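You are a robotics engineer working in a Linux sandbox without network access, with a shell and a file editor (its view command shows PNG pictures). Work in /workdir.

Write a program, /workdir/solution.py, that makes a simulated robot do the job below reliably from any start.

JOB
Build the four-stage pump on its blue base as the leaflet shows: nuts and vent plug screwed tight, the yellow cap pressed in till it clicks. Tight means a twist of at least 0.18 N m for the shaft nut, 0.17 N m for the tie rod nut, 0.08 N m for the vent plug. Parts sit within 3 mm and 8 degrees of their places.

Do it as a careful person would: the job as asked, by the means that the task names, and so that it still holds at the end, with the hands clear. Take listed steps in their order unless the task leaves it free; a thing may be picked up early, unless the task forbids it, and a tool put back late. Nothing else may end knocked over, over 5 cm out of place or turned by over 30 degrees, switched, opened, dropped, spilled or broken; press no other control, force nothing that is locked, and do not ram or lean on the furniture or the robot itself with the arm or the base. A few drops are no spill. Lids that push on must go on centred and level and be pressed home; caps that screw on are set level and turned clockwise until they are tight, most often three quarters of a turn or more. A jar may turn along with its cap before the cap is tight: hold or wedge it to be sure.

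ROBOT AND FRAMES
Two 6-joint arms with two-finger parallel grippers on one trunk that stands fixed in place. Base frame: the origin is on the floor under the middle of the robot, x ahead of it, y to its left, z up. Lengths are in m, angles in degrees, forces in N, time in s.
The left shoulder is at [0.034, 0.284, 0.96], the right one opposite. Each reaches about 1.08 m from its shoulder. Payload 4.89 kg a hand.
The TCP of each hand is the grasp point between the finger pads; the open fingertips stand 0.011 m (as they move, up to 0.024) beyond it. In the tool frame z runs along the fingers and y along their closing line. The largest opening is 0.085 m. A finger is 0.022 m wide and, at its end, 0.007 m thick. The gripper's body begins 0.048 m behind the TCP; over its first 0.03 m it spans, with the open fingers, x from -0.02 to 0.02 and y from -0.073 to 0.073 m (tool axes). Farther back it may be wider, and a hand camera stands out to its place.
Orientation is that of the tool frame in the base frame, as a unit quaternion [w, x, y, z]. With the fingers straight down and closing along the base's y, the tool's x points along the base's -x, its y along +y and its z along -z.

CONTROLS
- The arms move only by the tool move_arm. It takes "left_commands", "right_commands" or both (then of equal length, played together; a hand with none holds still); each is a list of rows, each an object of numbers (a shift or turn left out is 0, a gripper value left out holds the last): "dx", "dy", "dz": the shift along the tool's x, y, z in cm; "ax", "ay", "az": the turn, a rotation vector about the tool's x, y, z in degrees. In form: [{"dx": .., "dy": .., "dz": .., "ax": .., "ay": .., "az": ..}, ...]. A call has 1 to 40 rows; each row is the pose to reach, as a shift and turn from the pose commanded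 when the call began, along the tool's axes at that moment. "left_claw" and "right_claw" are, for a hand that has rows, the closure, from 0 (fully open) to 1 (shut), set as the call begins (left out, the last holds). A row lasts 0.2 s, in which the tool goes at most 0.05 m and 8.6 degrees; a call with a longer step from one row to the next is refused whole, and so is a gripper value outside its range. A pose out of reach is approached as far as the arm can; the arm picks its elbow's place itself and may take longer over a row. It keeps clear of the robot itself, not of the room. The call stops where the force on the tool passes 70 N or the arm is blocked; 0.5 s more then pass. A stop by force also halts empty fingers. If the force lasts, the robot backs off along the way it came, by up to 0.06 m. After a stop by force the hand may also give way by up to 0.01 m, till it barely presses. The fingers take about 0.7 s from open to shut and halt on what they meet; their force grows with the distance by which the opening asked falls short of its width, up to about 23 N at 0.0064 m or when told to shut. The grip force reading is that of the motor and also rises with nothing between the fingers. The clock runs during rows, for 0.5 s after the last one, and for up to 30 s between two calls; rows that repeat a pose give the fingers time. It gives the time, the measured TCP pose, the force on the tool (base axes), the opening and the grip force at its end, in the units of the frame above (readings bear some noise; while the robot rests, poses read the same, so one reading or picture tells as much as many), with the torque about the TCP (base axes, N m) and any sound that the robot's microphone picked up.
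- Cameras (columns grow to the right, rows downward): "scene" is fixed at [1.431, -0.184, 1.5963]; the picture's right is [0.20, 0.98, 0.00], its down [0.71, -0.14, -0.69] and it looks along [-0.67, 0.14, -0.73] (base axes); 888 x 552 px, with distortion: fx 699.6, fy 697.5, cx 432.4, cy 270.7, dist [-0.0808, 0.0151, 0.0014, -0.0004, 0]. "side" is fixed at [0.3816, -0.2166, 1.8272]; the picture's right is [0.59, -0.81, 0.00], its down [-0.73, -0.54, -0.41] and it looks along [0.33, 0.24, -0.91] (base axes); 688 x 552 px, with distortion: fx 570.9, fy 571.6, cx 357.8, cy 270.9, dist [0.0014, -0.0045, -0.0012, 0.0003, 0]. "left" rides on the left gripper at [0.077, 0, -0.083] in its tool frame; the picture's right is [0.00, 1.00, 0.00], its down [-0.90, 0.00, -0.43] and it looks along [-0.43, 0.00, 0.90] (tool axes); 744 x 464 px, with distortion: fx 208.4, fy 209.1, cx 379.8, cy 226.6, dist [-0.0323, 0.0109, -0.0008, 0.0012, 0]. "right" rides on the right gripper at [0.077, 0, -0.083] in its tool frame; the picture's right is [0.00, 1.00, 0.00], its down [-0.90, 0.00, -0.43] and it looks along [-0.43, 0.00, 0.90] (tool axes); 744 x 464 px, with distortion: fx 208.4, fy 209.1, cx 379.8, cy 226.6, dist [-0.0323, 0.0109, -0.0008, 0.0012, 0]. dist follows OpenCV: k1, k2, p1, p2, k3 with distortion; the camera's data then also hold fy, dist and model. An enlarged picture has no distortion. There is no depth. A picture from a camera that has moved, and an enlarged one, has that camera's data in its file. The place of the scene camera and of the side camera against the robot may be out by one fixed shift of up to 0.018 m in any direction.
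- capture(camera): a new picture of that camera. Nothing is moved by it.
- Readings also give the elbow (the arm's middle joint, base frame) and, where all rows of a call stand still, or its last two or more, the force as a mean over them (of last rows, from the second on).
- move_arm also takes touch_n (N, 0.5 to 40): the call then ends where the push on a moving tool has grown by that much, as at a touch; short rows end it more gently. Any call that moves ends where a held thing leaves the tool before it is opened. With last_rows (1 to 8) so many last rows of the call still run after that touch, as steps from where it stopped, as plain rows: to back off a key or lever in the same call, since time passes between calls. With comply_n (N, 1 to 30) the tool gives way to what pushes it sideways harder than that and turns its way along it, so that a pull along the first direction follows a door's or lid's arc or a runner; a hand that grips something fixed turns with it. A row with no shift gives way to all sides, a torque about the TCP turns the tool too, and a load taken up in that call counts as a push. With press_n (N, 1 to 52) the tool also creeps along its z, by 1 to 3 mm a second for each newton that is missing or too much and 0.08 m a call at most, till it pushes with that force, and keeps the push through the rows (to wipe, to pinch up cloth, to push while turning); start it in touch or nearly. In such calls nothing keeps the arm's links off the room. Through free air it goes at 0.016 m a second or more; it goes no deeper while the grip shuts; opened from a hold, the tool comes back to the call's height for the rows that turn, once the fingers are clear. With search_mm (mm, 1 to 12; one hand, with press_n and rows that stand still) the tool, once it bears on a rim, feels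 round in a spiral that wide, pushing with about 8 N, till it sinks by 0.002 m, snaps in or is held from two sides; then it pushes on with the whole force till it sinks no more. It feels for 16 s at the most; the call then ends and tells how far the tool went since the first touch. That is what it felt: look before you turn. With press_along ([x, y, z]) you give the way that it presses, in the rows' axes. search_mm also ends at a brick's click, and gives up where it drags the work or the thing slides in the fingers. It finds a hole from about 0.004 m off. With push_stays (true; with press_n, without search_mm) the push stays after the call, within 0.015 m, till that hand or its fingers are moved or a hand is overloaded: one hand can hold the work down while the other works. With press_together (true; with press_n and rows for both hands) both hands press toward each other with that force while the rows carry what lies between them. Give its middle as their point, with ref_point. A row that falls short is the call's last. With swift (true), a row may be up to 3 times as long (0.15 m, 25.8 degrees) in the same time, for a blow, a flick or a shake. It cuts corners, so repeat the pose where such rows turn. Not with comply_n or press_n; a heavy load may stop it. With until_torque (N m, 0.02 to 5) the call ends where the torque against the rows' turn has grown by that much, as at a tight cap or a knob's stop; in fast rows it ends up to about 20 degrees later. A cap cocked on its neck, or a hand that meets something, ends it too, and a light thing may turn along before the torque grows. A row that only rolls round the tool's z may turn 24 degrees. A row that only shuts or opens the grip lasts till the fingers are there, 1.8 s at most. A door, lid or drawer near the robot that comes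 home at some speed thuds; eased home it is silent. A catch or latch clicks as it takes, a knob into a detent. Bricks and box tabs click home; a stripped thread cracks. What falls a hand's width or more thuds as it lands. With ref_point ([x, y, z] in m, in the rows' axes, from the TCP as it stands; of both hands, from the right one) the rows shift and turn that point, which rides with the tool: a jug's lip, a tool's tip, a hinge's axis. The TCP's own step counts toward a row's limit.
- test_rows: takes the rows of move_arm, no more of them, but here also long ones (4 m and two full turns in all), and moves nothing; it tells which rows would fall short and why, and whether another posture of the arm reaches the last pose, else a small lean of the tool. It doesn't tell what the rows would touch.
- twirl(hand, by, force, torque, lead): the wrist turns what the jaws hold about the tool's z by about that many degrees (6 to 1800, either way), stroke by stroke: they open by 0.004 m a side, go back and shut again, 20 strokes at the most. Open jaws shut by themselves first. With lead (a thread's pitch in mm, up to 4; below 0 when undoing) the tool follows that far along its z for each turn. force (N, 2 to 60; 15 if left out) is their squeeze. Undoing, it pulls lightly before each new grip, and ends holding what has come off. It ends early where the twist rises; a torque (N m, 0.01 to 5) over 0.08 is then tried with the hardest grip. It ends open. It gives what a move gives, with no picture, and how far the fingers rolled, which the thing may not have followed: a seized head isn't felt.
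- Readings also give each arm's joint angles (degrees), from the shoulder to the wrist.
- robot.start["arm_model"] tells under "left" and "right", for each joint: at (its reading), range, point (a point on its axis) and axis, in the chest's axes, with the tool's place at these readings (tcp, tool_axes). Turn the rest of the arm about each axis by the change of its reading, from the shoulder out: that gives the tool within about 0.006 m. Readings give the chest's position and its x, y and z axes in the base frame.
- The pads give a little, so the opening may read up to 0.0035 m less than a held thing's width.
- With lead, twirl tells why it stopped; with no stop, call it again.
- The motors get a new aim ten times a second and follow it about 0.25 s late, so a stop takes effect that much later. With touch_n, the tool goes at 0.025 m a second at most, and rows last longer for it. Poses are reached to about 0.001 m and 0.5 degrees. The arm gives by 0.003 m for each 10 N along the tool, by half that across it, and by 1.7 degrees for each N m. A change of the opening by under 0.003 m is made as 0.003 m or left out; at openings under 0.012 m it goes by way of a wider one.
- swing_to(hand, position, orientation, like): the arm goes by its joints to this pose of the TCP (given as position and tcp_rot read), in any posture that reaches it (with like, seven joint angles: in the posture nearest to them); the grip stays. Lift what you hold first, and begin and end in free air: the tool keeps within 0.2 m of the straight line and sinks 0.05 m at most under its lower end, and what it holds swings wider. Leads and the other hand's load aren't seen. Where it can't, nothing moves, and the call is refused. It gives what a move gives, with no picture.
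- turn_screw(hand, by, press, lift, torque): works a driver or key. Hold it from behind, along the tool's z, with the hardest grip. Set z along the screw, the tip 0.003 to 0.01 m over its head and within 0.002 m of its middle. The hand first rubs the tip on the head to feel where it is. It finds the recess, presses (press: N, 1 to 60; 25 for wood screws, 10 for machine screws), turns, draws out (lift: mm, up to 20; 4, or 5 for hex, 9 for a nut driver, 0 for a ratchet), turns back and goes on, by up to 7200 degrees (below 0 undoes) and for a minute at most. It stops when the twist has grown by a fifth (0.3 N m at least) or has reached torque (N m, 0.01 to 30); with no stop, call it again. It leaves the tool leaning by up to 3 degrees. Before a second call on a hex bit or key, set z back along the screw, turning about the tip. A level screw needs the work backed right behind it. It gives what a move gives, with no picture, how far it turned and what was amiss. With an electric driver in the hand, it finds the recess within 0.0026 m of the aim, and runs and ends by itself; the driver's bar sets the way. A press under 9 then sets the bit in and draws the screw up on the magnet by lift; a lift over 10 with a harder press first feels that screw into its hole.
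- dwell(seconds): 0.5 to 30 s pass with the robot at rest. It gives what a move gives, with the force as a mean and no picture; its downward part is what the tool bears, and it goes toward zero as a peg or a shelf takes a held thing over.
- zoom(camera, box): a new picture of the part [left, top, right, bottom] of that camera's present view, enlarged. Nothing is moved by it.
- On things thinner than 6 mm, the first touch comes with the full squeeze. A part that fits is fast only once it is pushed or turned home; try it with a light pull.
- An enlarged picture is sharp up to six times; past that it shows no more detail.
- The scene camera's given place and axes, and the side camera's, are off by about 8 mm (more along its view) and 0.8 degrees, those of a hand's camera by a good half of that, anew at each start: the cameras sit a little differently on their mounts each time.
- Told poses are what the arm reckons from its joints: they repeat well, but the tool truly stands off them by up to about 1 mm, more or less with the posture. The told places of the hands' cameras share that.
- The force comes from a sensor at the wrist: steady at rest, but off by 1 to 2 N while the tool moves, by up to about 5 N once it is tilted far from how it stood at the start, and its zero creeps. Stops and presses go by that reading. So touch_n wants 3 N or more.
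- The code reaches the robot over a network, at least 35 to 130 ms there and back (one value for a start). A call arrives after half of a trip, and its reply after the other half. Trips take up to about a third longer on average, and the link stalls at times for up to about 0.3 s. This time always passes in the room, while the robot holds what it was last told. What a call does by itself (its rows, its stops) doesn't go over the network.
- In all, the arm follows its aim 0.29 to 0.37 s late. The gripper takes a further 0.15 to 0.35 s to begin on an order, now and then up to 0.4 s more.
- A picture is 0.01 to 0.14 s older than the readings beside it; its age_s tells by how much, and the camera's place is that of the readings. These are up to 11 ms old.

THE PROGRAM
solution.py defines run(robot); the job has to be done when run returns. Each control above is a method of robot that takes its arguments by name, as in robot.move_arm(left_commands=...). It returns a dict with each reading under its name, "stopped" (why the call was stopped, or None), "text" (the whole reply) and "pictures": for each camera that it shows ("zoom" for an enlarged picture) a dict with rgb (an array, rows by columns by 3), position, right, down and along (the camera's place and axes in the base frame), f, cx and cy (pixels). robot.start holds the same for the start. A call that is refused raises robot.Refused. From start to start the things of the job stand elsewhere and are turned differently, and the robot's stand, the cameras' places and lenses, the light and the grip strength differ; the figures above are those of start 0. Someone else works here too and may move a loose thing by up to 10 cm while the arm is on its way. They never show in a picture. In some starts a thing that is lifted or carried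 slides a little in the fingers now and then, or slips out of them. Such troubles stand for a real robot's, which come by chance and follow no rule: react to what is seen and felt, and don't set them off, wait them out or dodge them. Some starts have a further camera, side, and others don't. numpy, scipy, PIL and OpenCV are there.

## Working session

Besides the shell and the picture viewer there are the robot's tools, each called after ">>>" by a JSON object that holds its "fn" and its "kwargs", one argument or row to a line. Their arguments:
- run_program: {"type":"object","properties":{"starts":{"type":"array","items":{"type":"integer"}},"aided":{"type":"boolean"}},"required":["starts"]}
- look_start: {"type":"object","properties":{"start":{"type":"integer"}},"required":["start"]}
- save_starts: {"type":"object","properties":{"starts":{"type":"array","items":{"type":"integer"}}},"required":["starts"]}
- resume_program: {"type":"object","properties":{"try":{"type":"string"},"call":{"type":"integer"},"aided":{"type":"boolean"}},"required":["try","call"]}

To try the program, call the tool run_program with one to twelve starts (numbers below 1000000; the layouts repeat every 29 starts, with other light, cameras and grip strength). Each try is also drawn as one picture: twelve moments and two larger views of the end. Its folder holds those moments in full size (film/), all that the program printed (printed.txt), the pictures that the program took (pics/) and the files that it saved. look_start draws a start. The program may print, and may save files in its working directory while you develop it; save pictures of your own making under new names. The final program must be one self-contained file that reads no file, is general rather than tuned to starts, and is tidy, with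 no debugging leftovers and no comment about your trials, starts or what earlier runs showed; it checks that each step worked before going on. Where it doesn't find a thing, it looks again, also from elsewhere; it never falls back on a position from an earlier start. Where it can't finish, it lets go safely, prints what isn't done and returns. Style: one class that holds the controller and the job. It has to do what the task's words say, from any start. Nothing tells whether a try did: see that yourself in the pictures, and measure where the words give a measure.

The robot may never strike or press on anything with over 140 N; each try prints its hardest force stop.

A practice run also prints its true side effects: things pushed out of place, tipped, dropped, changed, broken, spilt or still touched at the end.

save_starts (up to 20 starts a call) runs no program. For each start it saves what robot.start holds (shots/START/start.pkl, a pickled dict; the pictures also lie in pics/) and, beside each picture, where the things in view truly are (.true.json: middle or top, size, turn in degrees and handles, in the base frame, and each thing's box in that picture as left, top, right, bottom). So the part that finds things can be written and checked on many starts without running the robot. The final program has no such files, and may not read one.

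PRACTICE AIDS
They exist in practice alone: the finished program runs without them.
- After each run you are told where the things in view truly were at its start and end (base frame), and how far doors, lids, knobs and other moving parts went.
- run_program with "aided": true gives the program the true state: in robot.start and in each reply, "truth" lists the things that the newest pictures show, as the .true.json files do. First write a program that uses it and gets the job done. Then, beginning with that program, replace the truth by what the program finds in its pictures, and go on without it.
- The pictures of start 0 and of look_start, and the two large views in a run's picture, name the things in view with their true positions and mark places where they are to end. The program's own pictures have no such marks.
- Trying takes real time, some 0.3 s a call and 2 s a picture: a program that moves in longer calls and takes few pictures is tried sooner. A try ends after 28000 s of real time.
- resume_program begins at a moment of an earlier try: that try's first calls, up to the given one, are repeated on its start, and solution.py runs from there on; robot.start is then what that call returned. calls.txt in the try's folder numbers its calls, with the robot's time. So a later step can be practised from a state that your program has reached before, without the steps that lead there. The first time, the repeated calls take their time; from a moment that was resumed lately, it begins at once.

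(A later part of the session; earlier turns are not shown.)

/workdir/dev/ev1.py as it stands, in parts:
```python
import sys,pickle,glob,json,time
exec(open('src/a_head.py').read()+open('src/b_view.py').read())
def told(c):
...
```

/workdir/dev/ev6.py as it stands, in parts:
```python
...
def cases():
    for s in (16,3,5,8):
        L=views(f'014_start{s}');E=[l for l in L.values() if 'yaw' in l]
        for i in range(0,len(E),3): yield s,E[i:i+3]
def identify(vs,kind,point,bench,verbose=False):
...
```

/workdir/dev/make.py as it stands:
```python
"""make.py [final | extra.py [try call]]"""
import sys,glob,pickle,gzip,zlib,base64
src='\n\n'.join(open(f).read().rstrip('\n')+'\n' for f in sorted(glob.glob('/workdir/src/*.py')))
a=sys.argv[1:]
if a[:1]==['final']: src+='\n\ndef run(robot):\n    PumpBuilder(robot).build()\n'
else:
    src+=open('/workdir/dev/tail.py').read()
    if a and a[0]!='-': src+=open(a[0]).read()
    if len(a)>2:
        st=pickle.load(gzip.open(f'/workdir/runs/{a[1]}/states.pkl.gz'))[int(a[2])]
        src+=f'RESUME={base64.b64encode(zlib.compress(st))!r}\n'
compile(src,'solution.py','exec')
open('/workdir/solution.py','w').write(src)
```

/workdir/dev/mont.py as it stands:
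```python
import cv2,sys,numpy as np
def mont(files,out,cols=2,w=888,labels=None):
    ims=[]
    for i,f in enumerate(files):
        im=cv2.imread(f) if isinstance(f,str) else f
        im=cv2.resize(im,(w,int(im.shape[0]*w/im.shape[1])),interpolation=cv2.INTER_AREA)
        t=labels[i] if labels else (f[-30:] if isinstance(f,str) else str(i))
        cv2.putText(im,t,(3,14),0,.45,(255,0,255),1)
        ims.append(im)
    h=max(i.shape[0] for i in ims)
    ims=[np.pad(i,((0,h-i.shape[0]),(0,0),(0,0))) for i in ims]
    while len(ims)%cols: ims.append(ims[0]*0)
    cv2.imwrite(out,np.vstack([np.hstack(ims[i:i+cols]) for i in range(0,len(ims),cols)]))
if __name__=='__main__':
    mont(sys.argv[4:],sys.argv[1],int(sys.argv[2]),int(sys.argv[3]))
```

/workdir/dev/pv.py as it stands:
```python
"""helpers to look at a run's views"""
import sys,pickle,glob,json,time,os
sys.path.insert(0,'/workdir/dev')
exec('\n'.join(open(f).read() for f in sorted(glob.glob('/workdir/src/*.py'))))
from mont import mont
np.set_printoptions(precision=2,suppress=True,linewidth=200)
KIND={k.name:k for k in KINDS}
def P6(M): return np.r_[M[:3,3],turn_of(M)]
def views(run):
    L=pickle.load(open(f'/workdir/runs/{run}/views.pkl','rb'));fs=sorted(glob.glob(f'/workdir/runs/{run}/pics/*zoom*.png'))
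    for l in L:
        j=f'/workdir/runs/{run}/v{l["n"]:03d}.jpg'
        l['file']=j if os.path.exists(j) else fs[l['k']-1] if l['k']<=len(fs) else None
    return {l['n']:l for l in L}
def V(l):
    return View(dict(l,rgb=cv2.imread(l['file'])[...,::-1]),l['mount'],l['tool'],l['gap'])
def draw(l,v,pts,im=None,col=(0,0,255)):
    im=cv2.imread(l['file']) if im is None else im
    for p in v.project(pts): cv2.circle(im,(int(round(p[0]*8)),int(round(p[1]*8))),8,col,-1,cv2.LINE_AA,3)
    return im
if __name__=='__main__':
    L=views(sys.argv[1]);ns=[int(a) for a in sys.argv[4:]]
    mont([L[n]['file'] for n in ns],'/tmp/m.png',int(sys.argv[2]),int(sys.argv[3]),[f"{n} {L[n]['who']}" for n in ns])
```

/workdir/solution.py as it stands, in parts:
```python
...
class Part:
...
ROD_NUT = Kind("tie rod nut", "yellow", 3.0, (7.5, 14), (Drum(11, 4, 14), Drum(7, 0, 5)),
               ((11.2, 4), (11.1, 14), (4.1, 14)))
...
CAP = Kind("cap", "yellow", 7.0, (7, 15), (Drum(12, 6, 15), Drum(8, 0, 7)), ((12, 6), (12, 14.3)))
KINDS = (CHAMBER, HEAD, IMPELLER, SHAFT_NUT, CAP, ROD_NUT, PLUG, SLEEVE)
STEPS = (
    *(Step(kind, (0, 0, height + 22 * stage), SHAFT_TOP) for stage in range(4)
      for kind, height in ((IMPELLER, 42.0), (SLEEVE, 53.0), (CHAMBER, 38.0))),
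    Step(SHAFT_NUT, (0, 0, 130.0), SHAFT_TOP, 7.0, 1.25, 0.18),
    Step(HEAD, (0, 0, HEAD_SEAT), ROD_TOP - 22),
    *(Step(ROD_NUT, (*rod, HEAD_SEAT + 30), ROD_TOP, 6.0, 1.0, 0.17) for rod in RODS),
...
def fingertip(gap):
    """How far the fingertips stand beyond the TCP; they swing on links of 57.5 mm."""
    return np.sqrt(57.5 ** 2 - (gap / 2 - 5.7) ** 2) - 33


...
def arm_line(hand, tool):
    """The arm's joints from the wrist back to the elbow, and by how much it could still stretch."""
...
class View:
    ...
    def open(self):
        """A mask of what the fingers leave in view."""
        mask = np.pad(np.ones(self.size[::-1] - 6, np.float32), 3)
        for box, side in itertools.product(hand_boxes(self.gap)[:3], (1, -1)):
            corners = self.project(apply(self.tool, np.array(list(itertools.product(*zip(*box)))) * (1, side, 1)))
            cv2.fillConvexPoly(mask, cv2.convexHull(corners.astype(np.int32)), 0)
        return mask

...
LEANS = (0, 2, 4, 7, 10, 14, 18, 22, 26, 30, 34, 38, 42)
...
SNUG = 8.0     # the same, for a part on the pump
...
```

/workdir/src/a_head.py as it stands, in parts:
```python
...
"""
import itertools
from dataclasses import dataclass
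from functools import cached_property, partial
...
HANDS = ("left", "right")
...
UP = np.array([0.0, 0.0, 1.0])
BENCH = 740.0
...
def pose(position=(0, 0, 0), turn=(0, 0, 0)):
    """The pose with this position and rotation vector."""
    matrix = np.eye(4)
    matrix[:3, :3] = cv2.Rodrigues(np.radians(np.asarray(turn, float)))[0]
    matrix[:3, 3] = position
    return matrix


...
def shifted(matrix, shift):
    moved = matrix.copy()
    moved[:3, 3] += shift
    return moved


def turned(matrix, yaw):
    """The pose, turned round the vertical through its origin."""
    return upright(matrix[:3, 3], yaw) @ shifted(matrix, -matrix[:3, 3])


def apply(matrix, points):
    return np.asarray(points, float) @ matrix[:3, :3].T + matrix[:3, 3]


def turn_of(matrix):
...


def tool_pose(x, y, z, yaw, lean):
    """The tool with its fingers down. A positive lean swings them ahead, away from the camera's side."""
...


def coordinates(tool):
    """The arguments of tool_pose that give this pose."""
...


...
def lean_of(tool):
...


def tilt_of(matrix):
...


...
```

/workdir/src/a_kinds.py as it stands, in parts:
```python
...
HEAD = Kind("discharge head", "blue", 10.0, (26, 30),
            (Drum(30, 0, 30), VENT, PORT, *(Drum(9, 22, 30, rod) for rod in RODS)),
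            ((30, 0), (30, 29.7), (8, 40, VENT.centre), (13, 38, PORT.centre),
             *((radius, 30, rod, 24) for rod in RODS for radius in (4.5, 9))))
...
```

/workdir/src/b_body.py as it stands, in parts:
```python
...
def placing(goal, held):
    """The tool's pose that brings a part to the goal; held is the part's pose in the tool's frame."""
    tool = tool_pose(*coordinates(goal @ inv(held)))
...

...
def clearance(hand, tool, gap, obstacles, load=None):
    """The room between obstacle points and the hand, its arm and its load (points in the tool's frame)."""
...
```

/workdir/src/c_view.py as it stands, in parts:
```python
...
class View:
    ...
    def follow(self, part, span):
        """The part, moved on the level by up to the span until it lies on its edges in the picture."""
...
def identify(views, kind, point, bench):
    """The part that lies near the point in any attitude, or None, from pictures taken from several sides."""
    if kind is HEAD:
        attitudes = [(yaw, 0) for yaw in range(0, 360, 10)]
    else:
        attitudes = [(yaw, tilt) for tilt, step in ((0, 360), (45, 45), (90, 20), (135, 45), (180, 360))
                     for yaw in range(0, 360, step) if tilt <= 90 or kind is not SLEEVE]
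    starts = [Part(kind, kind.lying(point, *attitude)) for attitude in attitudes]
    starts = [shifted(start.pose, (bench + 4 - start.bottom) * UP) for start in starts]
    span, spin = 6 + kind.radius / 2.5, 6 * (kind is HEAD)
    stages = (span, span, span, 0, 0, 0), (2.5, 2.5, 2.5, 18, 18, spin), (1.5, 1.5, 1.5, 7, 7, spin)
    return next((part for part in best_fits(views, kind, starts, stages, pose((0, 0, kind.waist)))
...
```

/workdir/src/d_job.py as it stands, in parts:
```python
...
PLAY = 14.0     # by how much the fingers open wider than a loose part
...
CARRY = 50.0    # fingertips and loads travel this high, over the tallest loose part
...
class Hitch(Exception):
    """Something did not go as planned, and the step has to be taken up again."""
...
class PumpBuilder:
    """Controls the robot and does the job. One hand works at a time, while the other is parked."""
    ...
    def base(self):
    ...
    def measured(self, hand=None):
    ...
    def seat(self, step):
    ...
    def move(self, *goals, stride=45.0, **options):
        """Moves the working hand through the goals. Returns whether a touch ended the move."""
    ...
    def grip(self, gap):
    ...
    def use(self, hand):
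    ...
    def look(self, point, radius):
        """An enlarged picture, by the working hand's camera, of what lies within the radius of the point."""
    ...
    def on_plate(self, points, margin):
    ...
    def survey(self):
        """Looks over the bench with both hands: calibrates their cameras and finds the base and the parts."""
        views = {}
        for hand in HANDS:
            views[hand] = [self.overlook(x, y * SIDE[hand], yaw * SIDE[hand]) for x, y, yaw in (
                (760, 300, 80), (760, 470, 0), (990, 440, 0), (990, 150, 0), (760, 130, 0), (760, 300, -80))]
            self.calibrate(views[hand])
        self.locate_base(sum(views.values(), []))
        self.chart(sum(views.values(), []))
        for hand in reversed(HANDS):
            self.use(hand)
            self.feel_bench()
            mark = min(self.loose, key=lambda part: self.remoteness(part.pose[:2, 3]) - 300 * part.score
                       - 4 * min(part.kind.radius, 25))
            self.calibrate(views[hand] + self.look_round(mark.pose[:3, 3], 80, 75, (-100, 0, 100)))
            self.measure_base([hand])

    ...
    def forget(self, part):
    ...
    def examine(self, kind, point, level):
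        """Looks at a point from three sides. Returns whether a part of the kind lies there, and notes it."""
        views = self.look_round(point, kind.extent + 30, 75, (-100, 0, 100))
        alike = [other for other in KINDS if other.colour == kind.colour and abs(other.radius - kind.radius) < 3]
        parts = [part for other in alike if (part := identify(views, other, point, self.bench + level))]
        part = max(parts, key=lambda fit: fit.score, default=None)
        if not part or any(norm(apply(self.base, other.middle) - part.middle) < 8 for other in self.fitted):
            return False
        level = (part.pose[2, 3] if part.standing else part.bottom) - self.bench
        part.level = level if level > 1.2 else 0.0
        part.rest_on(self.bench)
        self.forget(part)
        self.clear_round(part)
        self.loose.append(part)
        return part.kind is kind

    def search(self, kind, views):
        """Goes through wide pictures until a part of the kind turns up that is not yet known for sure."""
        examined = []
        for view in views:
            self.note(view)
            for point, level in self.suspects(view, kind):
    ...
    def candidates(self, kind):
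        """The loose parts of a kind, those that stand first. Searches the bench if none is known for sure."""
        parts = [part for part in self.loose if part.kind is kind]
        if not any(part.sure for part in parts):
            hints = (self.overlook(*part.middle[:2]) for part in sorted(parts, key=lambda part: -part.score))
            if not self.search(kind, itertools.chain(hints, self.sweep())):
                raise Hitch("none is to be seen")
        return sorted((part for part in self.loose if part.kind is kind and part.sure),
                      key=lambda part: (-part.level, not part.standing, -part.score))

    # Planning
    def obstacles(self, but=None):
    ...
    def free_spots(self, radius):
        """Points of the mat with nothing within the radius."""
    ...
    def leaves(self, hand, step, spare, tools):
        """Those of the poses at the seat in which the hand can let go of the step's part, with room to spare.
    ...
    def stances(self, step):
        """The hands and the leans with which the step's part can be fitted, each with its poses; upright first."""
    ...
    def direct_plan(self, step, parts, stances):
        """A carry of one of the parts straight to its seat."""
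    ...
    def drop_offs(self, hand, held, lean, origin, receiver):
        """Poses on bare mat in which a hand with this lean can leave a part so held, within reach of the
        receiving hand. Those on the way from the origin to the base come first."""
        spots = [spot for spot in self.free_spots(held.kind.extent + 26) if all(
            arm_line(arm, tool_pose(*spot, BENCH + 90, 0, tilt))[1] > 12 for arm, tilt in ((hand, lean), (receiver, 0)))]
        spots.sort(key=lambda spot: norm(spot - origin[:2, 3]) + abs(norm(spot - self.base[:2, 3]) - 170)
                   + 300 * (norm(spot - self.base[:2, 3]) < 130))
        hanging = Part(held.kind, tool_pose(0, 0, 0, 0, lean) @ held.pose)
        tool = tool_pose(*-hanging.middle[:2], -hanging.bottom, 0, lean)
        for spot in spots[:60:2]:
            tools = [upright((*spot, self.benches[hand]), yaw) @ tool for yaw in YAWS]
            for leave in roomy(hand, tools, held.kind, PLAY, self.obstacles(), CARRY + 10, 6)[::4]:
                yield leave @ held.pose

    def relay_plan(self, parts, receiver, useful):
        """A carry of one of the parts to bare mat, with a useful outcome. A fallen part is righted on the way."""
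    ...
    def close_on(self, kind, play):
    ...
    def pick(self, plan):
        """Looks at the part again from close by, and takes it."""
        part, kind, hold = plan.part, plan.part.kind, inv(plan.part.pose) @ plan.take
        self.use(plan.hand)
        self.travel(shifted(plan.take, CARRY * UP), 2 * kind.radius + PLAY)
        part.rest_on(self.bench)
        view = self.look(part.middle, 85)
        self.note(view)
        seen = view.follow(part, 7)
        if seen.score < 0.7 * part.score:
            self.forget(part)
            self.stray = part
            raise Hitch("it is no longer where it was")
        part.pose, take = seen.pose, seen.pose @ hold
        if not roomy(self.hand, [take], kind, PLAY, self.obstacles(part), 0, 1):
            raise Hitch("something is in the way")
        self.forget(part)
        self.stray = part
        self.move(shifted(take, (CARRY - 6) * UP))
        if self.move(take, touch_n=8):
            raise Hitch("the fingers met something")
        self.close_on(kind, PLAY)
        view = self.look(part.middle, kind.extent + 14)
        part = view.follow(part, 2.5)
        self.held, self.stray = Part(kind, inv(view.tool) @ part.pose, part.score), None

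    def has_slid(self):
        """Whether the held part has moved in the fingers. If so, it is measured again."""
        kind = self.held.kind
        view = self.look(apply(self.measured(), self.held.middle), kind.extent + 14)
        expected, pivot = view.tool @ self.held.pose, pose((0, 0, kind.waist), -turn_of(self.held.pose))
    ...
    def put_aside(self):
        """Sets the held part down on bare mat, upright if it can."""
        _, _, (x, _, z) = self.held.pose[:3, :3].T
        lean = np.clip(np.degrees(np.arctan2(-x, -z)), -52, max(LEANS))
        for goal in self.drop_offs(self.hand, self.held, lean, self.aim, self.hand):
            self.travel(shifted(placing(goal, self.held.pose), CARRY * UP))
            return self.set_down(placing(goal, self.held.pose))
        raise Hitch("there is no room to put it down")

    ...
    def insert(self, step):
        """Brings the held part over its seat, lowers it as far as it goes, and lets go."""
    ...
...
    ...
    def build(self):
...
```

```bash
            where = shifted(self.bases[hand] @ self.places[step].pose, height * UP)
            tools = [where @ grasp(step.kind, yaw, lean) for yaw in YAWS if step.kind is not HEAD or abs(yaw) >= 50]
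            if tools := roomy(hand, tools, step.kind, SNUG, self.obstacles(self.places[step]), 5, 2.5):
                self.use(hand)
                tool = min(tools, key=lambda tool: abs(yaw_of(tool) - yaw_of(self.aim)))
                if apart(self.aim, tool) > 2 or abs(self.gap - 2 * step.kind.radius - SNUG) > 3:
                    self.hover(shifted(tool, 30 * UP), 2 * step.kind.radius + SNUG)
                    self.move(shifted(tool, 25 * UP), touch_n=8)
                if self.move(tool, touch_n=8):
                    raise Misfit("the fingers met something")
                return tool
        raise Hitch("no hand reaches it")

    def settle(self, step):
        """Whether the step's part rests on its seat. One that is caught over it is levelled and lowered."""
        for tolerance in (1.5, 2.0, 2.5, 3.0):
            height = self.gauge(step)
            if height == np.inf or height < step.rest + tolerance:
                return height < np.inf
            tool = self.straddle(step, height)
            self.close_on(step.kind, SNUG)
            self.move(shifted(tool, -min(height - step.rest + 1, 8) * UP), stride=3, touch_n=10)
            self.grip(2 * step.kind.radius + SNUG)
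        raise Misfit("it is caught over its seat")

    def turn(self, step, centre, angle, torque, stride=23.9):
        """One stroke: winds the open hand back, grips, and turns the part. Returns whether the twist rose
        to the torque. The centre is the TCP's place at the end of the stroke."""
        self.roll(self.wrist - angle / 2, centre + step.pitch * angle / 360 * UP)
        idle = self.twist
        self.close_on(step.kind, SNUG)
        try:
            return self.roll(angle, centre, stride, until_torque=torque + max(0.0, idle - self.twist))
        finally:
            self.grip(2 * step.kind.radius + SNUG)

    def screw(self, step, run_down=True, tighten=True):
        """Runs a part down its thread without force; turns it until the twist passes what is asked, and on
        for a margin. Returns whether that twist was felt."""
        centre, wrist = self.straddle(step, 1.0)[:3, 3] - UP, self.wrist
        try:
            for _ in range(run_down * int(np.ceil(360 * step.rest / step.pitch / STROKE))):
                if self.turn(step, centre, STROKE, min(0.12, step.torque)):
                    break
            if tighten and any(self.turn(step, centre, STROKE, step.torque + 0.02, 12) for _ in range(5)):
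                self.turn(step, centre, 240, 1.75 * step.torque, 8)
                return True
            return False
        finally:
            self.roll(self.wrist - wrist, centre + UP)

    def press(self, step):
        """Presses the cap with shut fingers, harder each time, until it has clicked."""
        _, _, _, yaw, lean = coordinates(self.straddle(step, step.rest))
        over = self.seat(step)[:3, 3] + (step.kind.height + 12) * UP
        tool = tool_pose(*over, yaw, lean) @ pose((0, 0, -fingertip(0)))
        self.move(tool)
        self.grip(0)
        self.move(shifted(tool, -17 * UP), stride=4, touch_n=4)
        for force in (25, 38, 52):
            self.send(np.zeros((6, 6)), press_n=force)
            if self.clicked:
                break
        self.aims[self.hand] = shifted(self.measured(), -0.3 * self.readings[f"{self.hand}_force"][2] * UP)
        self.move(shifted(tool, 10 * UP))
        self.grip(50)

    @property
    def clicked(self):
        return "snap" in self.sounds or "click" in self.sounds

    def recover(self, step):
        """Looks for a stray part. Returns whether it is the step's part, and on its seat."""
        if self.stray.kind is step.kind and apart(self.stray.pose, self.seat(step)) < 60 and self.settle(step):
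            return True
        self.search_near(self.stray)
        self.stray = None
        return False

    def fit(self, step):
        """Does one step, or takes it up again after a hitch."""
        if not (self.stray and self.recover(step)):
            self.fetch(step)
            self.sounds = ""
            self.insert(step)
            if not (self.glance(step, step.rest) or self.settle(step)):
                raise Misfit("it is not on its seat")
        if step.torque:
            self.tight[step] = self.screw(step, tighten=step.kind is not ROD_NUT)
        if step.kind is CAP:
            self.press(step)
        if step.rest and not (self.glance(step, 0) or self.gauge(step) < 2.2):
            raise Misfit("it has not gone home")
        self.stray = None
        self.fitted.append(self.places[step])

    def persist(self, name, action):
        """Tries an action until it succeeds, and puts things in order after each hitch."""
        hitch = None
        for _ in range(TRIES):
            try:
                if self.held:
                    self.put_aside()
                if isinstance(hitch, Misfit):
                    self.measure_base(HANDS)
                return action()
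            except Hitch as caught:
                hitch = caught
                print(f"{name}: {hitch}")
        raise hitch

    def build(self):
        try:
            if not self.mat.any():
                self.persist("survey", self.survey)
            for step in STEPS[len(self.fitted):]:
                self.persist(step.kind.name, partial(self.fit, step))
                if step is TIES[1]:
                    for nut in (step, *TIES):
                        self.tight[nut] = self.persist(nut.kind.name, partial(self.screw, nut, run_down=False))
        except Hitch:
            print("Not fitted:", ", ".join(step.kind.name for step in STEPS[len(self.fitted):]))
        for step, tight in self.tight.items():
            if not tight:
                print(f"Not felt to be tight: {step.kind.name}")
        if len(self.fitted) == len(STEPS) and not self.clicked:
            print("Not heard to click: cap")
        self.persist("parking", self.park)
EOF
python3 - <<'EOF'
def sub(f,a,b):
    s=open(f).read(); assert s.count(a)==1,(f,a,s.count(a)); open(f,'w').write(s.replace(a,b))
sub('/workdir/src/d_job.py','''        self.loose = []                                            # the parts''','''        self.tight = {}                                            # for each screwed step, whether it felt tight
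        self.loose = []                                            # the parts''')
s=open('/workdir/src/a_kinds.py').read()
i=s.index('\n\ndef base_points')
s=s[:i]
s=s.replace('''VENT = Drum(8''','''BASE_POINTS = np.vstack([np.mgrid[-1:1:14j, -1:1:21j, 1:2].reshape(3, -1).T * PLATE]
                        + [drum.points() for drum in (BODY, INLET, *POSTS)])
VENT = Drum(8''')
s=s.replace('''STEPS = (
''','''TIES = tuple(Step(ROD_NUT, (*rod, HEAD_SEAT + 30), ROD_TOP, 6.0, 1.0, 0.17) for rod in RODS)
STEPS = (
''').replace('''    *(Step(ROD_NUT, (*rod, HEAD_SEAT + 30), ROD_TOP, 6.0, 1.0, 0.17) for rod in RODS),
''','''    *TIES,
''')
open('/workdir/src/a_kinds.py','w').write(s)
EOF
tail -12 src/a_kinds.py; cat dev/reach.py | head -30; ls shots; grep -h "heard" runs/01[34]*/log.txt | sed 's/.*gap//' | sort | uniq -c | sort -rn | cut -c1-260 | head
```

```text
        if np.cross(b - a, UP) @ (eye - a) > 0:
            side[:, 2] = 2
        edges.append(side)
    return np.vstack(edges)


def base_edges(fitted, eye):
    """The edges of the plate, the seat, the shaft and the tie rods that the fitted parts leave in view."""
    rings = [ring(26, 40, count=96), ring(3, SHAFT_TOP, count=24)] + [ring(2.2, ROD_TOP, rod, 24) for rod in RODS]
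    drums = [Drum(part.kind.radius, z, z + part.kind.height, (x, y))
             for part in fitted for x, y, z in [part.pose[:3, 3]]]
    return unhidden(np.vstack([plate_edges(eye)] + rings + [flanks(*post, eye) for post in POSTS]), [BODY] + drums, eye)
import pickle,json,glob,numpy as np,cv2
for i in range(20):
    s=pickle.load(open(f'shots/{i}/start.pkl','rb'))
    th={}
    for f in glob.glob(f'shots/{i}/pics/*.true.json'):
        for t in json.load(open(f))['things']: th[tuple(t['centre'])]=t
    est=[]
    for c in ['scene','side']:
        p=s['pictures'][c]; im=p['rgb'].astype(float)
        R=np.array([p['right'],p['down'],p['along']]).T
        m=((im[...,2]>1.25*im[...,1])&(im[...,2]>1.3*im[...,0])&(im[...,2]>40)).astype(np.uint8)
        n,l,st,ce=cv2.connectedComponentsWithStats(m)
        best=None
        for k in range(1,n):
            u,v=st[k,0]+st[k,2]/2,st[k,1]+st[k,3]/2
            d=R@[(u-p['cx'])/p['f'],(v-p['cy'])/p['f'],1]; P=p['position']+d*(0.745-p['position'][2])/d[2]
            if .6<P[0]<1.0 and abs(P[1])<.3 and (best is None or st[k,4]>best[0]): best=(st[k,4],P)
        if best: est.append(best[1][:2])
    b=est[0]
    D=lambda c:(np.hypot(c[0]-.06,c[1]-.42),np.hypot(c[0]-.06,c[1]+.42))
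    cs=np.array(list(th))[:,:2]; rs=np.array([t['size'][1]/2 for t in th.values()])
    gap=np.linalg.norm(cs[:,None]-cs,axis=2)-rs-rs[:,None]+np.eye(16)
    print(i,np.round(est,3).tolist(),np.round(D(b),3),'mingap',gap.min().round(3),s['arm_model']['left']['point'][0],[(t['name'].split()[-1],round(float(min(D(c))),3)) for c,t in th.items() if min(D(c))>.915])
0
1
10
11
12
13
14
15
16
17
18
19
2
3
4
5
6
7
8
9
      1  85.3 heard: thud, thud, thud @395
      1  85.3 heard: thud @257
      1  85.3 heard: thud @204
      1  85.1 heard: thud @315
      1  85.1 heard: thud @245
      1  84.7 heard: thud @410
      1  0.0 heard: snap @1672
      1  0.0 heard: snap @1565
```

```bash
cd /workdir && cat > dev/sub.py <<'EOF'
def sub(f,a,b):
    f='/workdir/'+f; s=open(f).read(); assert s.count(a)==1,(f,a,s.count(a)); open(f,'w').write(s.replace(a,b))
EOF
cd dev && python3 - <<'EOF'
from sub import sub
J='src/d_job.py'
sub(J,'''        _, _, (x, _, z) = self.held.pose[:3, :3].T
        lean = np.clip(np.degrees(np.arctan2(-x, -z)), -52, max(LEANS))
''','''        lean = np.clip(lean_of(inv(self.held.pose)), -52, max(LEANS))
''')
sub(J,'''        self.forget(part)
        self.stray = part
        self.move(shifted(take, (CARRY - 6) * UP))
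        if self.move(take, touch_n=8):
            raise Hitch("the fingers met something")
        self.close_on(kind, PLAY)
        view = self.look(part.middle, kind.extent + 14)
        part = view.follow(part, 2.5)
        self.held, self.stray = Part(kind, inv(view.tool) @ part.pose, part.score), None
''','''        self.move(shifted(take, (CARRY - 6) * UP))
        if self.move(take, touch_n=8):
            tips = [(0, side * (self.gap / 2 + 4), fingertip(self.gap) - 3) for side in (1, -1)]
            self.clutter = np.vstack([self.clutter, apply(self.measured(), tips)])
            raise Hitch("the fingers met something")
        part.sure = False
        self.close_on(kind, PLAY)
        self.forget(part)
        view = self.look(part.middle, kind.extent + 14)
        part = view.follow(part, 2.5)
        self.held = Part(kind, inv(view.tool) @ part.pose, part.score)
''')
sub(J,'''        self.grip(50)

    @property
    def clicked(self):
        return "snap" in self.sounds or "click" in self.sounds
''','''        self.grip(50)
        if not clicked:
            raise Hitch("it has not clicked")
''')
sub(J,'''            if self.clicked:
''','''            if clicked := "snap" in self.sounds or "click" in self.sounds:
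''')
sub(J,'''        if len(self.fitted) == len(STEPS) and not self.clicked:
            print("Not heard to click: cap")
        self.persist("parking", self.park)
''','''        with contextlib.suppress(Hitch):
            self.persist("parking", self.park)
''')
sub('src/a_head.py','import itertools\n','import contextlib\nimport itertools\n')
sub(J,'if isinstance(hitch, Misfit):','if isinstance(hitch, Misfit) and self.mat.any():')
sub(J,'''        for hand in HANDS:
            views[hand] =''','''        for hand in HANDS:
            self.use(hand)
            views[hand] =''')
sub(J,'''        """The loose parts of a kind, those that stand first. Searches the bench if none is known for sure."""''','''        """The loose parts of a kind; one that lies on the pump goes first. Searches if none is known for sure."""''')
sub(J,'''        return sorted((part for part in self.loose if part.kind is kind and part.sure),
                      key=lambda part: (-part.level, not part.standing, -part.score))
''','''        parts = sorted((part for part in self.loose if part.kind is kind and part.sure), key=lambda part: -part.score)
        return [part for part in parts if part.level > 30] or parts
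''')
sub(J,'''        spots = [spot for spot in self.free_spots(held.kind.extent + 26) if all(
            arm_line(arm, tool_pose(*spot, BENCH + 90, 0, tilt))[1] > 12 for arm, tilt in ((hand, lean), (receiver, 0)))]
        spots.sort(key=lambda spot: norm(spot - origin[:2, 3]) + abs(norm(spot - self.base[:2, 3]) - 170)
                   + 300 * (norm(spot - self.base[:2, 3]) < 130))
''','''        def detour(spot):
            return norm(spot - origin[:2, 3]) + 1.2 * abs(norm(spot - self.base[:2, 3]) - 170)

        def reached(spot):
            return all(arm_line(arm, tool_pose(*spot, BENCH + 90, 0, tilt))[1] > 12
                       for arm, tilt in ((hand, max(lean, 0)), (receiver, 0)))

        spots = filter(reached, sorted(self.free_spots(held.kind.extent + 26), key=detour))
''')
sub(J,'for spot in spots[:60:2]:','for spot in itertools.islice(spots, 0, 60, 2):')
EOF
cat > tail.py <<'EOF'


# ---------------------------------------------------------------- development harness
import pickle, time, traceback, sys, os
np.set_printoptions(precision=2, suppress=True, linewidth=200)
LOG = []; T0 = time.time()
def log(*a):
    with open('log.txt', 'a') as f: print(*a, f'@{time.time()-T0:.0f}' if a[0].startswith('  ') else '', file=f)
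def P6(M): return np.r_[M[:3, 3], turn_of(M)]
class Dev(PumpBuilder):
    n = 0; npic = 0
    def call(self, control, **k):
        o = super().call(control, **k); self.n += 1; h = self.hand
        who = [f.name for f in traceback.extract_stack()[:-1] if f.name not in ('move', 'call', 'look', 'travel', 'grip', 'wrapper', 'send', 'hover', 'look_round', 'roll')][-1]
        extra = [l[:150] for l in o['text'].split('\n') if not l.startswith(('left_', 'right_', 'chest', 't:', 'right joints', 'left joints'))]
        if control == 'zoom':
            pic = dict(o['pictures']['zoom']); self.npic += 1
            cv2.imwrite(f'v{self.n:03d}.jpg', pic.pop('rgb')[..., ::-1], [cv2.IMWRITE_JPEG_QUALITY, 95, cv2.IMWRITE_JPEG_SAMPLING_FACTOR, cv2.IMWRITE_JPEG_SAMPLING_FACTOR_444]) if SAVE else pic.pop('rgb')
            LOG.append(dict(pic, n=self.n, k=self.npic, who=who, hand=h, tool=self.measured(), mount=self.mounts[h].copy(), bench=self.bench, step=len(self.fitted), base=self.bases.get(h), gap=self.gap,
                            held=self.held and (self.held.kind.name, self.held.pose.copy()), truth=o.get('truth')))
            log(f'  {self.n} {who} zoom')
        else:
            opts = ' '.join(f'{a.split("_")[-1] if "claw" in a else a}={round(b, 2) if isinstance(b, float) else b}' for a, b in k.items() if not a.endswith(('commands', 'along')))
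            log(f"  {self.n} t{o['t']} {who} {h[0]} {len(k.get(h + '_commands', []))} {opts} {coordinates(self.measured()).round(1).tolist()} F{o[h + '_force']} T{o[h + '_wrist_torque'][2]} gap {self.gap:.1f}", *extra)
        return o
    def keep(self):
        st = {k: v for k, v in self.__dict__.items() if k not in ('robot', 'readings')}
        st.update(places=list(self.places.values()), fitted=len(self.fitted), tight={STEPS.index(k): v for k, v in self.tight.items()})
        def enc(v):
            if isinstance(v, Part): return ('Part', dict(v.__dict__, kind=v.kind.name))
            if isinstance(v, list): return [enc(x) for x in v]
            return v
        STATES[self.n] = pickle.dumps({k: enc(v) for k, v in st.items()})
    def load(self, raw):
        def dec(v):
            if isinstance(v, tuple) and v[0] == 'Part': return Part(**dict(v[1], kind=next(k for k in KINDS if k.name == v[1]['kind'])))
            if isinstance(v, list): return [dec(x) for x in v]
            return v
        self.__dict__.update({k: dec(v) for k, v in pickle.loads(raw).items()})
        self.fitted = self.places[:self.fitted]; self.places = dict(zip(STEPS, self.places)); self.tight = {STEPS[k]: v for k, v in self.tight.items()}
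    def fit(self, step):
        self.keep(); log(f'STEP {len(self.fitted)} {step.kind.name} at call {self.n}')
        try: return super().fit(step)
        except Hitch as e:
            log('HITCH', len(self.fitted), step.kind.name, 'call', self.n, type(e).__name__, e); raise
    def pick(self, plan):
        log('PLAN', plan.hand, plan.part.kind.name, P6(plan.part.pose), f'{plan.part.score:.2f}', 'take', coordinates(plan.take)[3:], 'goal', P6(plan.goal))
        return super().pick(plan)
    def has_slid(self):
        old = self.held.pose.copy(); r = super().has_slid()
        if r: log('SLID', self.held.kind.name, 'call', self.n, (self.held.pose - old)[:3, 3], turn_of(self.held.pose @ inv(old)), f'{self.held.score:.2f}')
        return r
    def glance(self, step, rest):
        r = super().glance(step, rest)
        if not r: log('GLANCE failed', step.kind.name, 'call', self.n)
        return r
    def gauge(self, step):
        r = super().gauge(step); log('GAUGE', step.kind.name, 'call', self.n, round(r, 2)); return r
    def examine(self, kind, point, level):
        r = super().examine(kind, point, level); LOG[-1].update(kind=kind.name, P=point, level=level); p = self.loose[-1] if self.loose else None
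        log('EXAMINE', kind.name, 'call', self.n, point, level, r, *((p.pose[:3, 3], f'tilt {tilt_of(p.pose):.0f} score {p.score:.2f} level {p.level:.1f}') if r else ())); return r
    def move_base(self, base, hands):
        log('BASE', 'call', self.n, self.hand, P6(base)); super().move_base(base, hands)
    def survey(self):
        super().survey()
        for h in HANDS: log('CAL', h, P6(self.mounts[h]), f'bench {self.benches[h]:.2f}')
        log('LOOSE', {k.name: (sum(p.kind is k and p.sure for p in self.loose), sum(p.kind is k and not p.sure for p in self.loose)) for k in KINDS}, round(min(p.score for p in self.loose if p.sure), 2))
STATES = {}
SAVE = True
RESUME = None
def run(robot):
    d = Job(robot)
    try:
        if RESUME:
            import zlib, base64; d.load(zlib.decompress(base64.b64decode(RESUME)))
        d.build()
    except Exception:
        traceback.print_exc(file=sys.stdout); log(traceback.format_exc())
    finally:
        import gzip
        pickle.dump(LOG, open('views.pkl', 'wb')); pickle.dump(STATES, gzip.open('states.pkl.gz', 'wb'))
        print('fitted', len(d.fitted), 'calls', d.n, 't', d.readings['t'], 'cpu', round(time.process_time()))
Job = Dev
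EOF
cd .. && python3 dev/make.py - && python3 -m pyflakes solution.py 2>&1 | head; cat > /tmp/t.py <<'EOF'
import sys;sys.path.insert(0,'/workdir/dev')
from pv import *
import ev6
from pv import identify
for s,ls in ev6.cases():
    t=time.time();vs=[V(l) for l in ls];l=ls[1];k=KIND[l['kind']]
    p=identify(vs,k,l['P'],l['bench'])
    o=''
    if k in (CAP,ROD_NUT):
        q=identify(vs,CAP if k is ROD_NUT else ROD_NUT,l['P'],l['bench']);o=q and round(q.score,2)
    print(s,l['n'],k.name,p and (round(p.score,2),round(tilt_of(p.pose)),float(round((p.pose[2,3] if p.standing else p.bottom)-l['bench'],1))),o,end=' | ')
EOF
cd dev; time python3 /tmp/t.py
```

```text
python3.13: No module named pyflakes
16 78 sleeve (0.98, 0, -0.5)  | 16 97 tie rod nut (0.95, 92, -1.3) None | 16 117 vent plug (0.96, 179, -0.8)  | 16 136 shaft nut (0.91, 0, -0.8)  | 16 155 impeller (0.87, 90, -0.9)  | 16 174 sleeve (0.98, 0, -1.3)  | 16 193 tie rod nut (0.88, 91, 0.3) 0.51 | 16 212 chamber (0.9, 180, -0.4)  | 16 231 impeller None  | 16 250 sleeve (0.98, 0, -0.9)  | 16 269 chamber (0.89, 180, -0.5)  | 3 78 sleeve (0.78, 90, -0.1)  | 3 97 tie rod nut (0.8, 0, 0.1) 0.6 | 3 117 vent plug (0.94, 0, 0.8)  | 3 136 cap (0.93, 90, 0.5) 0.63 | 3 156 shaft nut (0.57, 178, -0.0)  | 3 175 impeller None  | 3 200 tie rod nut (0.79, 1, 0.3) 0.59 | 3 227 impeller (0.66, 90, 0.8)  | 3 246 sleeve None  | 3 266 chamber (0.73, 90, 0.1)  | 5 78 sleeve (0.98, 0, -0.5)  | 5 97 tie rod nut (0.95, 41, -0.2) 0.67 | 5 117 vent plug (0.93, 0, 0.5)  | 5 136 shaft nut (0.72, 180, 0.3)  | 5 155 impeller (0.87, 180, 0.6)  | 5 174 sleeve (0.94, 13, 0.2)  | 5 193 tie rod nut (0.95, 90, 0.9) 0.56 | 5 212 chamber (0.94, 180, 0.7)  | 5 232 impeller None  | 5 251 sleeve (0.99, 0, -0.0)  | 8 78 sleeve (0.98, 0, -0.6)  | 8 97 vent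 plug None  | 8 117 cap (0.91, 0, 0.6) None | 8 137 shaft nut (0.97, 0, 0.7)  | 8 157 impeller None  | 8 176 sleeve (0.98, 0, 0.2)  | 8 195 chamber (0.89, 180, 0.3)  | 8 214 impeller (0.55, 90, 20.9)  | 8 233 sleeve None  | 8 252 chamber (0.88, 175, 0.7)  | 
real	3m6.138s
user	6m8.833s
sys	0m0.588s
```

```bash
cd /workdir/dev && python3 - <<'EOF'
from sub import sub
sub('src/c_view.py','''                 if part.score > 0.5 and part.bottom > bench - 2.3), None)''','''                 if part.bottom > bench - 2.3 and part.score > 0.5 + 0.012 * abs(part.bottom - bench)), None)''')
EOF
cat > mock.py <<'EOF'
from pv import *
import gzip
def builder(run='013_start11',at=0):
    S=pickle.load(gzip.open(f'/workdir/runs/{run}/states.pkl.gz'));st=pickle.loads(S[sorted(S)[at]])
    class R: start=pickle.load(open('/workdir/shots/0/start.pkl','rb'))
    b=PumpBuilder(R);b.mat=st['mat'];b.bases=st['bases'];b.benches=st['benches'];b.aims=st['aims'];b.hand=st['hand']
    b.clutter=st['clutter'] if 'clutter' in st else st['fixtures'][~b.on_plate(st['fixtures']*(1,1,0)+(0,0,740),20)]
    b.loose=[Part(**dict(v[1],kind=KIND[v[1]['kind']])) for v in st['loose']]
    return b
if __name__=='__main__':
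  for run in sys.argv[1:]:
    b=builder(run);print(run,P6(b.base))
    for step in STEPS:
        t=time.time();S=b.stances(step);o=''
        for _ in range(3):
            parts=[p for p in b.loose if p.kind is step.kind and p.score>.65]
            if plan:=b.direct_plan(step,parts,S): break
            plan=b.relay_plan(parts,S[0][0],lambda p:b.direct_plan(step,[p],S));o+=f' relay {plan.hand} {plan.part.pose[:2,3]} lean {lean_of(plan.take):.0f} -> {plan.goal[:3,3]}'
            b.hand=plan.hand;b.forget(plan.part);b.loose.append(Part(step.kind,plan.goal))
        b.hand=plan.hand;b.forget(plan.part);held=inv(plan.take)@plan.part.pose
        L=b.leaves(b.hand,step,0,[placing(turned(b.seat(step),y),held) for y in range(0,360,360 if step.kind is HEAD else 10)])
        print(step.kind.name,plan.hand,coordinates(L[0])[3:],'lift',round((L[0]@held-b.seat(step))[2,3]),'room',round(clearance(b.hand,L[0],2*step.kind.radius+SNUG,(O:=b.obstacles())[O[:,2]>(L[0]@held)[2,3]+step.kind.grip+.5]),1),o,round(time.time()-t,1))
        b.fitted.append(b.places[step])
EOF
python3 mock.py 013_start11
```

```text
013_start11 [885.56 149.96 740.35   0.     0.     0.07]
impeller left [-39.93   0.  ] lift 36 room 4.7  2.3
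sleeve left [-39.93   0.  ] lift 20 room 2.6  1.7
chamber left [-39.93   0.  ] lift 36 room 6.1  2.4
impeller left [-39.93   0.  ] lift 12 room 2.7  1.1
sleeve left [-39.93   0.  ] lift 0 room 4.6  0.6
chamber left [-49.93   4.  ] lift 16 room 5.3  1.2
impeller left [-49.93   0.  ] lift 0 room 10.7  0.3
sleeve left [-49.93   0.  ] lift 0 room 7.6  0.2
chamber left [-89.93  18.  ] lift 4 room 4.7  0.3
impeller left [-49.93   0.  ] lift 0 room 13.1  0.2
sleeve left [-49.93   0.  ] lift 0 room 7.6  0.2
chamber left [-49.93   0.  ] lift 0 room 10.6  relay right [ 867.13 -279.94] lean 0 -> [820.   -20.   739.98] 0.3
shaft nut left [-49.93   0.  ] lift 0 room 13.0  0.1
discharge head left [-109.93   18.  ] lift 0 room 15.7  0.1
tie rod nut left [0.07 0.  ] lift 0 room 11.0  0.1
tie rod nut left [0.07 0.  ] lift 0 room 11.0  0.1
vent plug left [0.07 0.  ] lift 0 room 14.2  0.1
cap left [0.07 0.  ] lift 0 room 11.6  relay right [1026.95 -164.58] lean 22 -> [836.   -20.   739.98] 0.2
```

```bash
cd /workdir && python3 dev/make.py -
```

```text
(no output)
```

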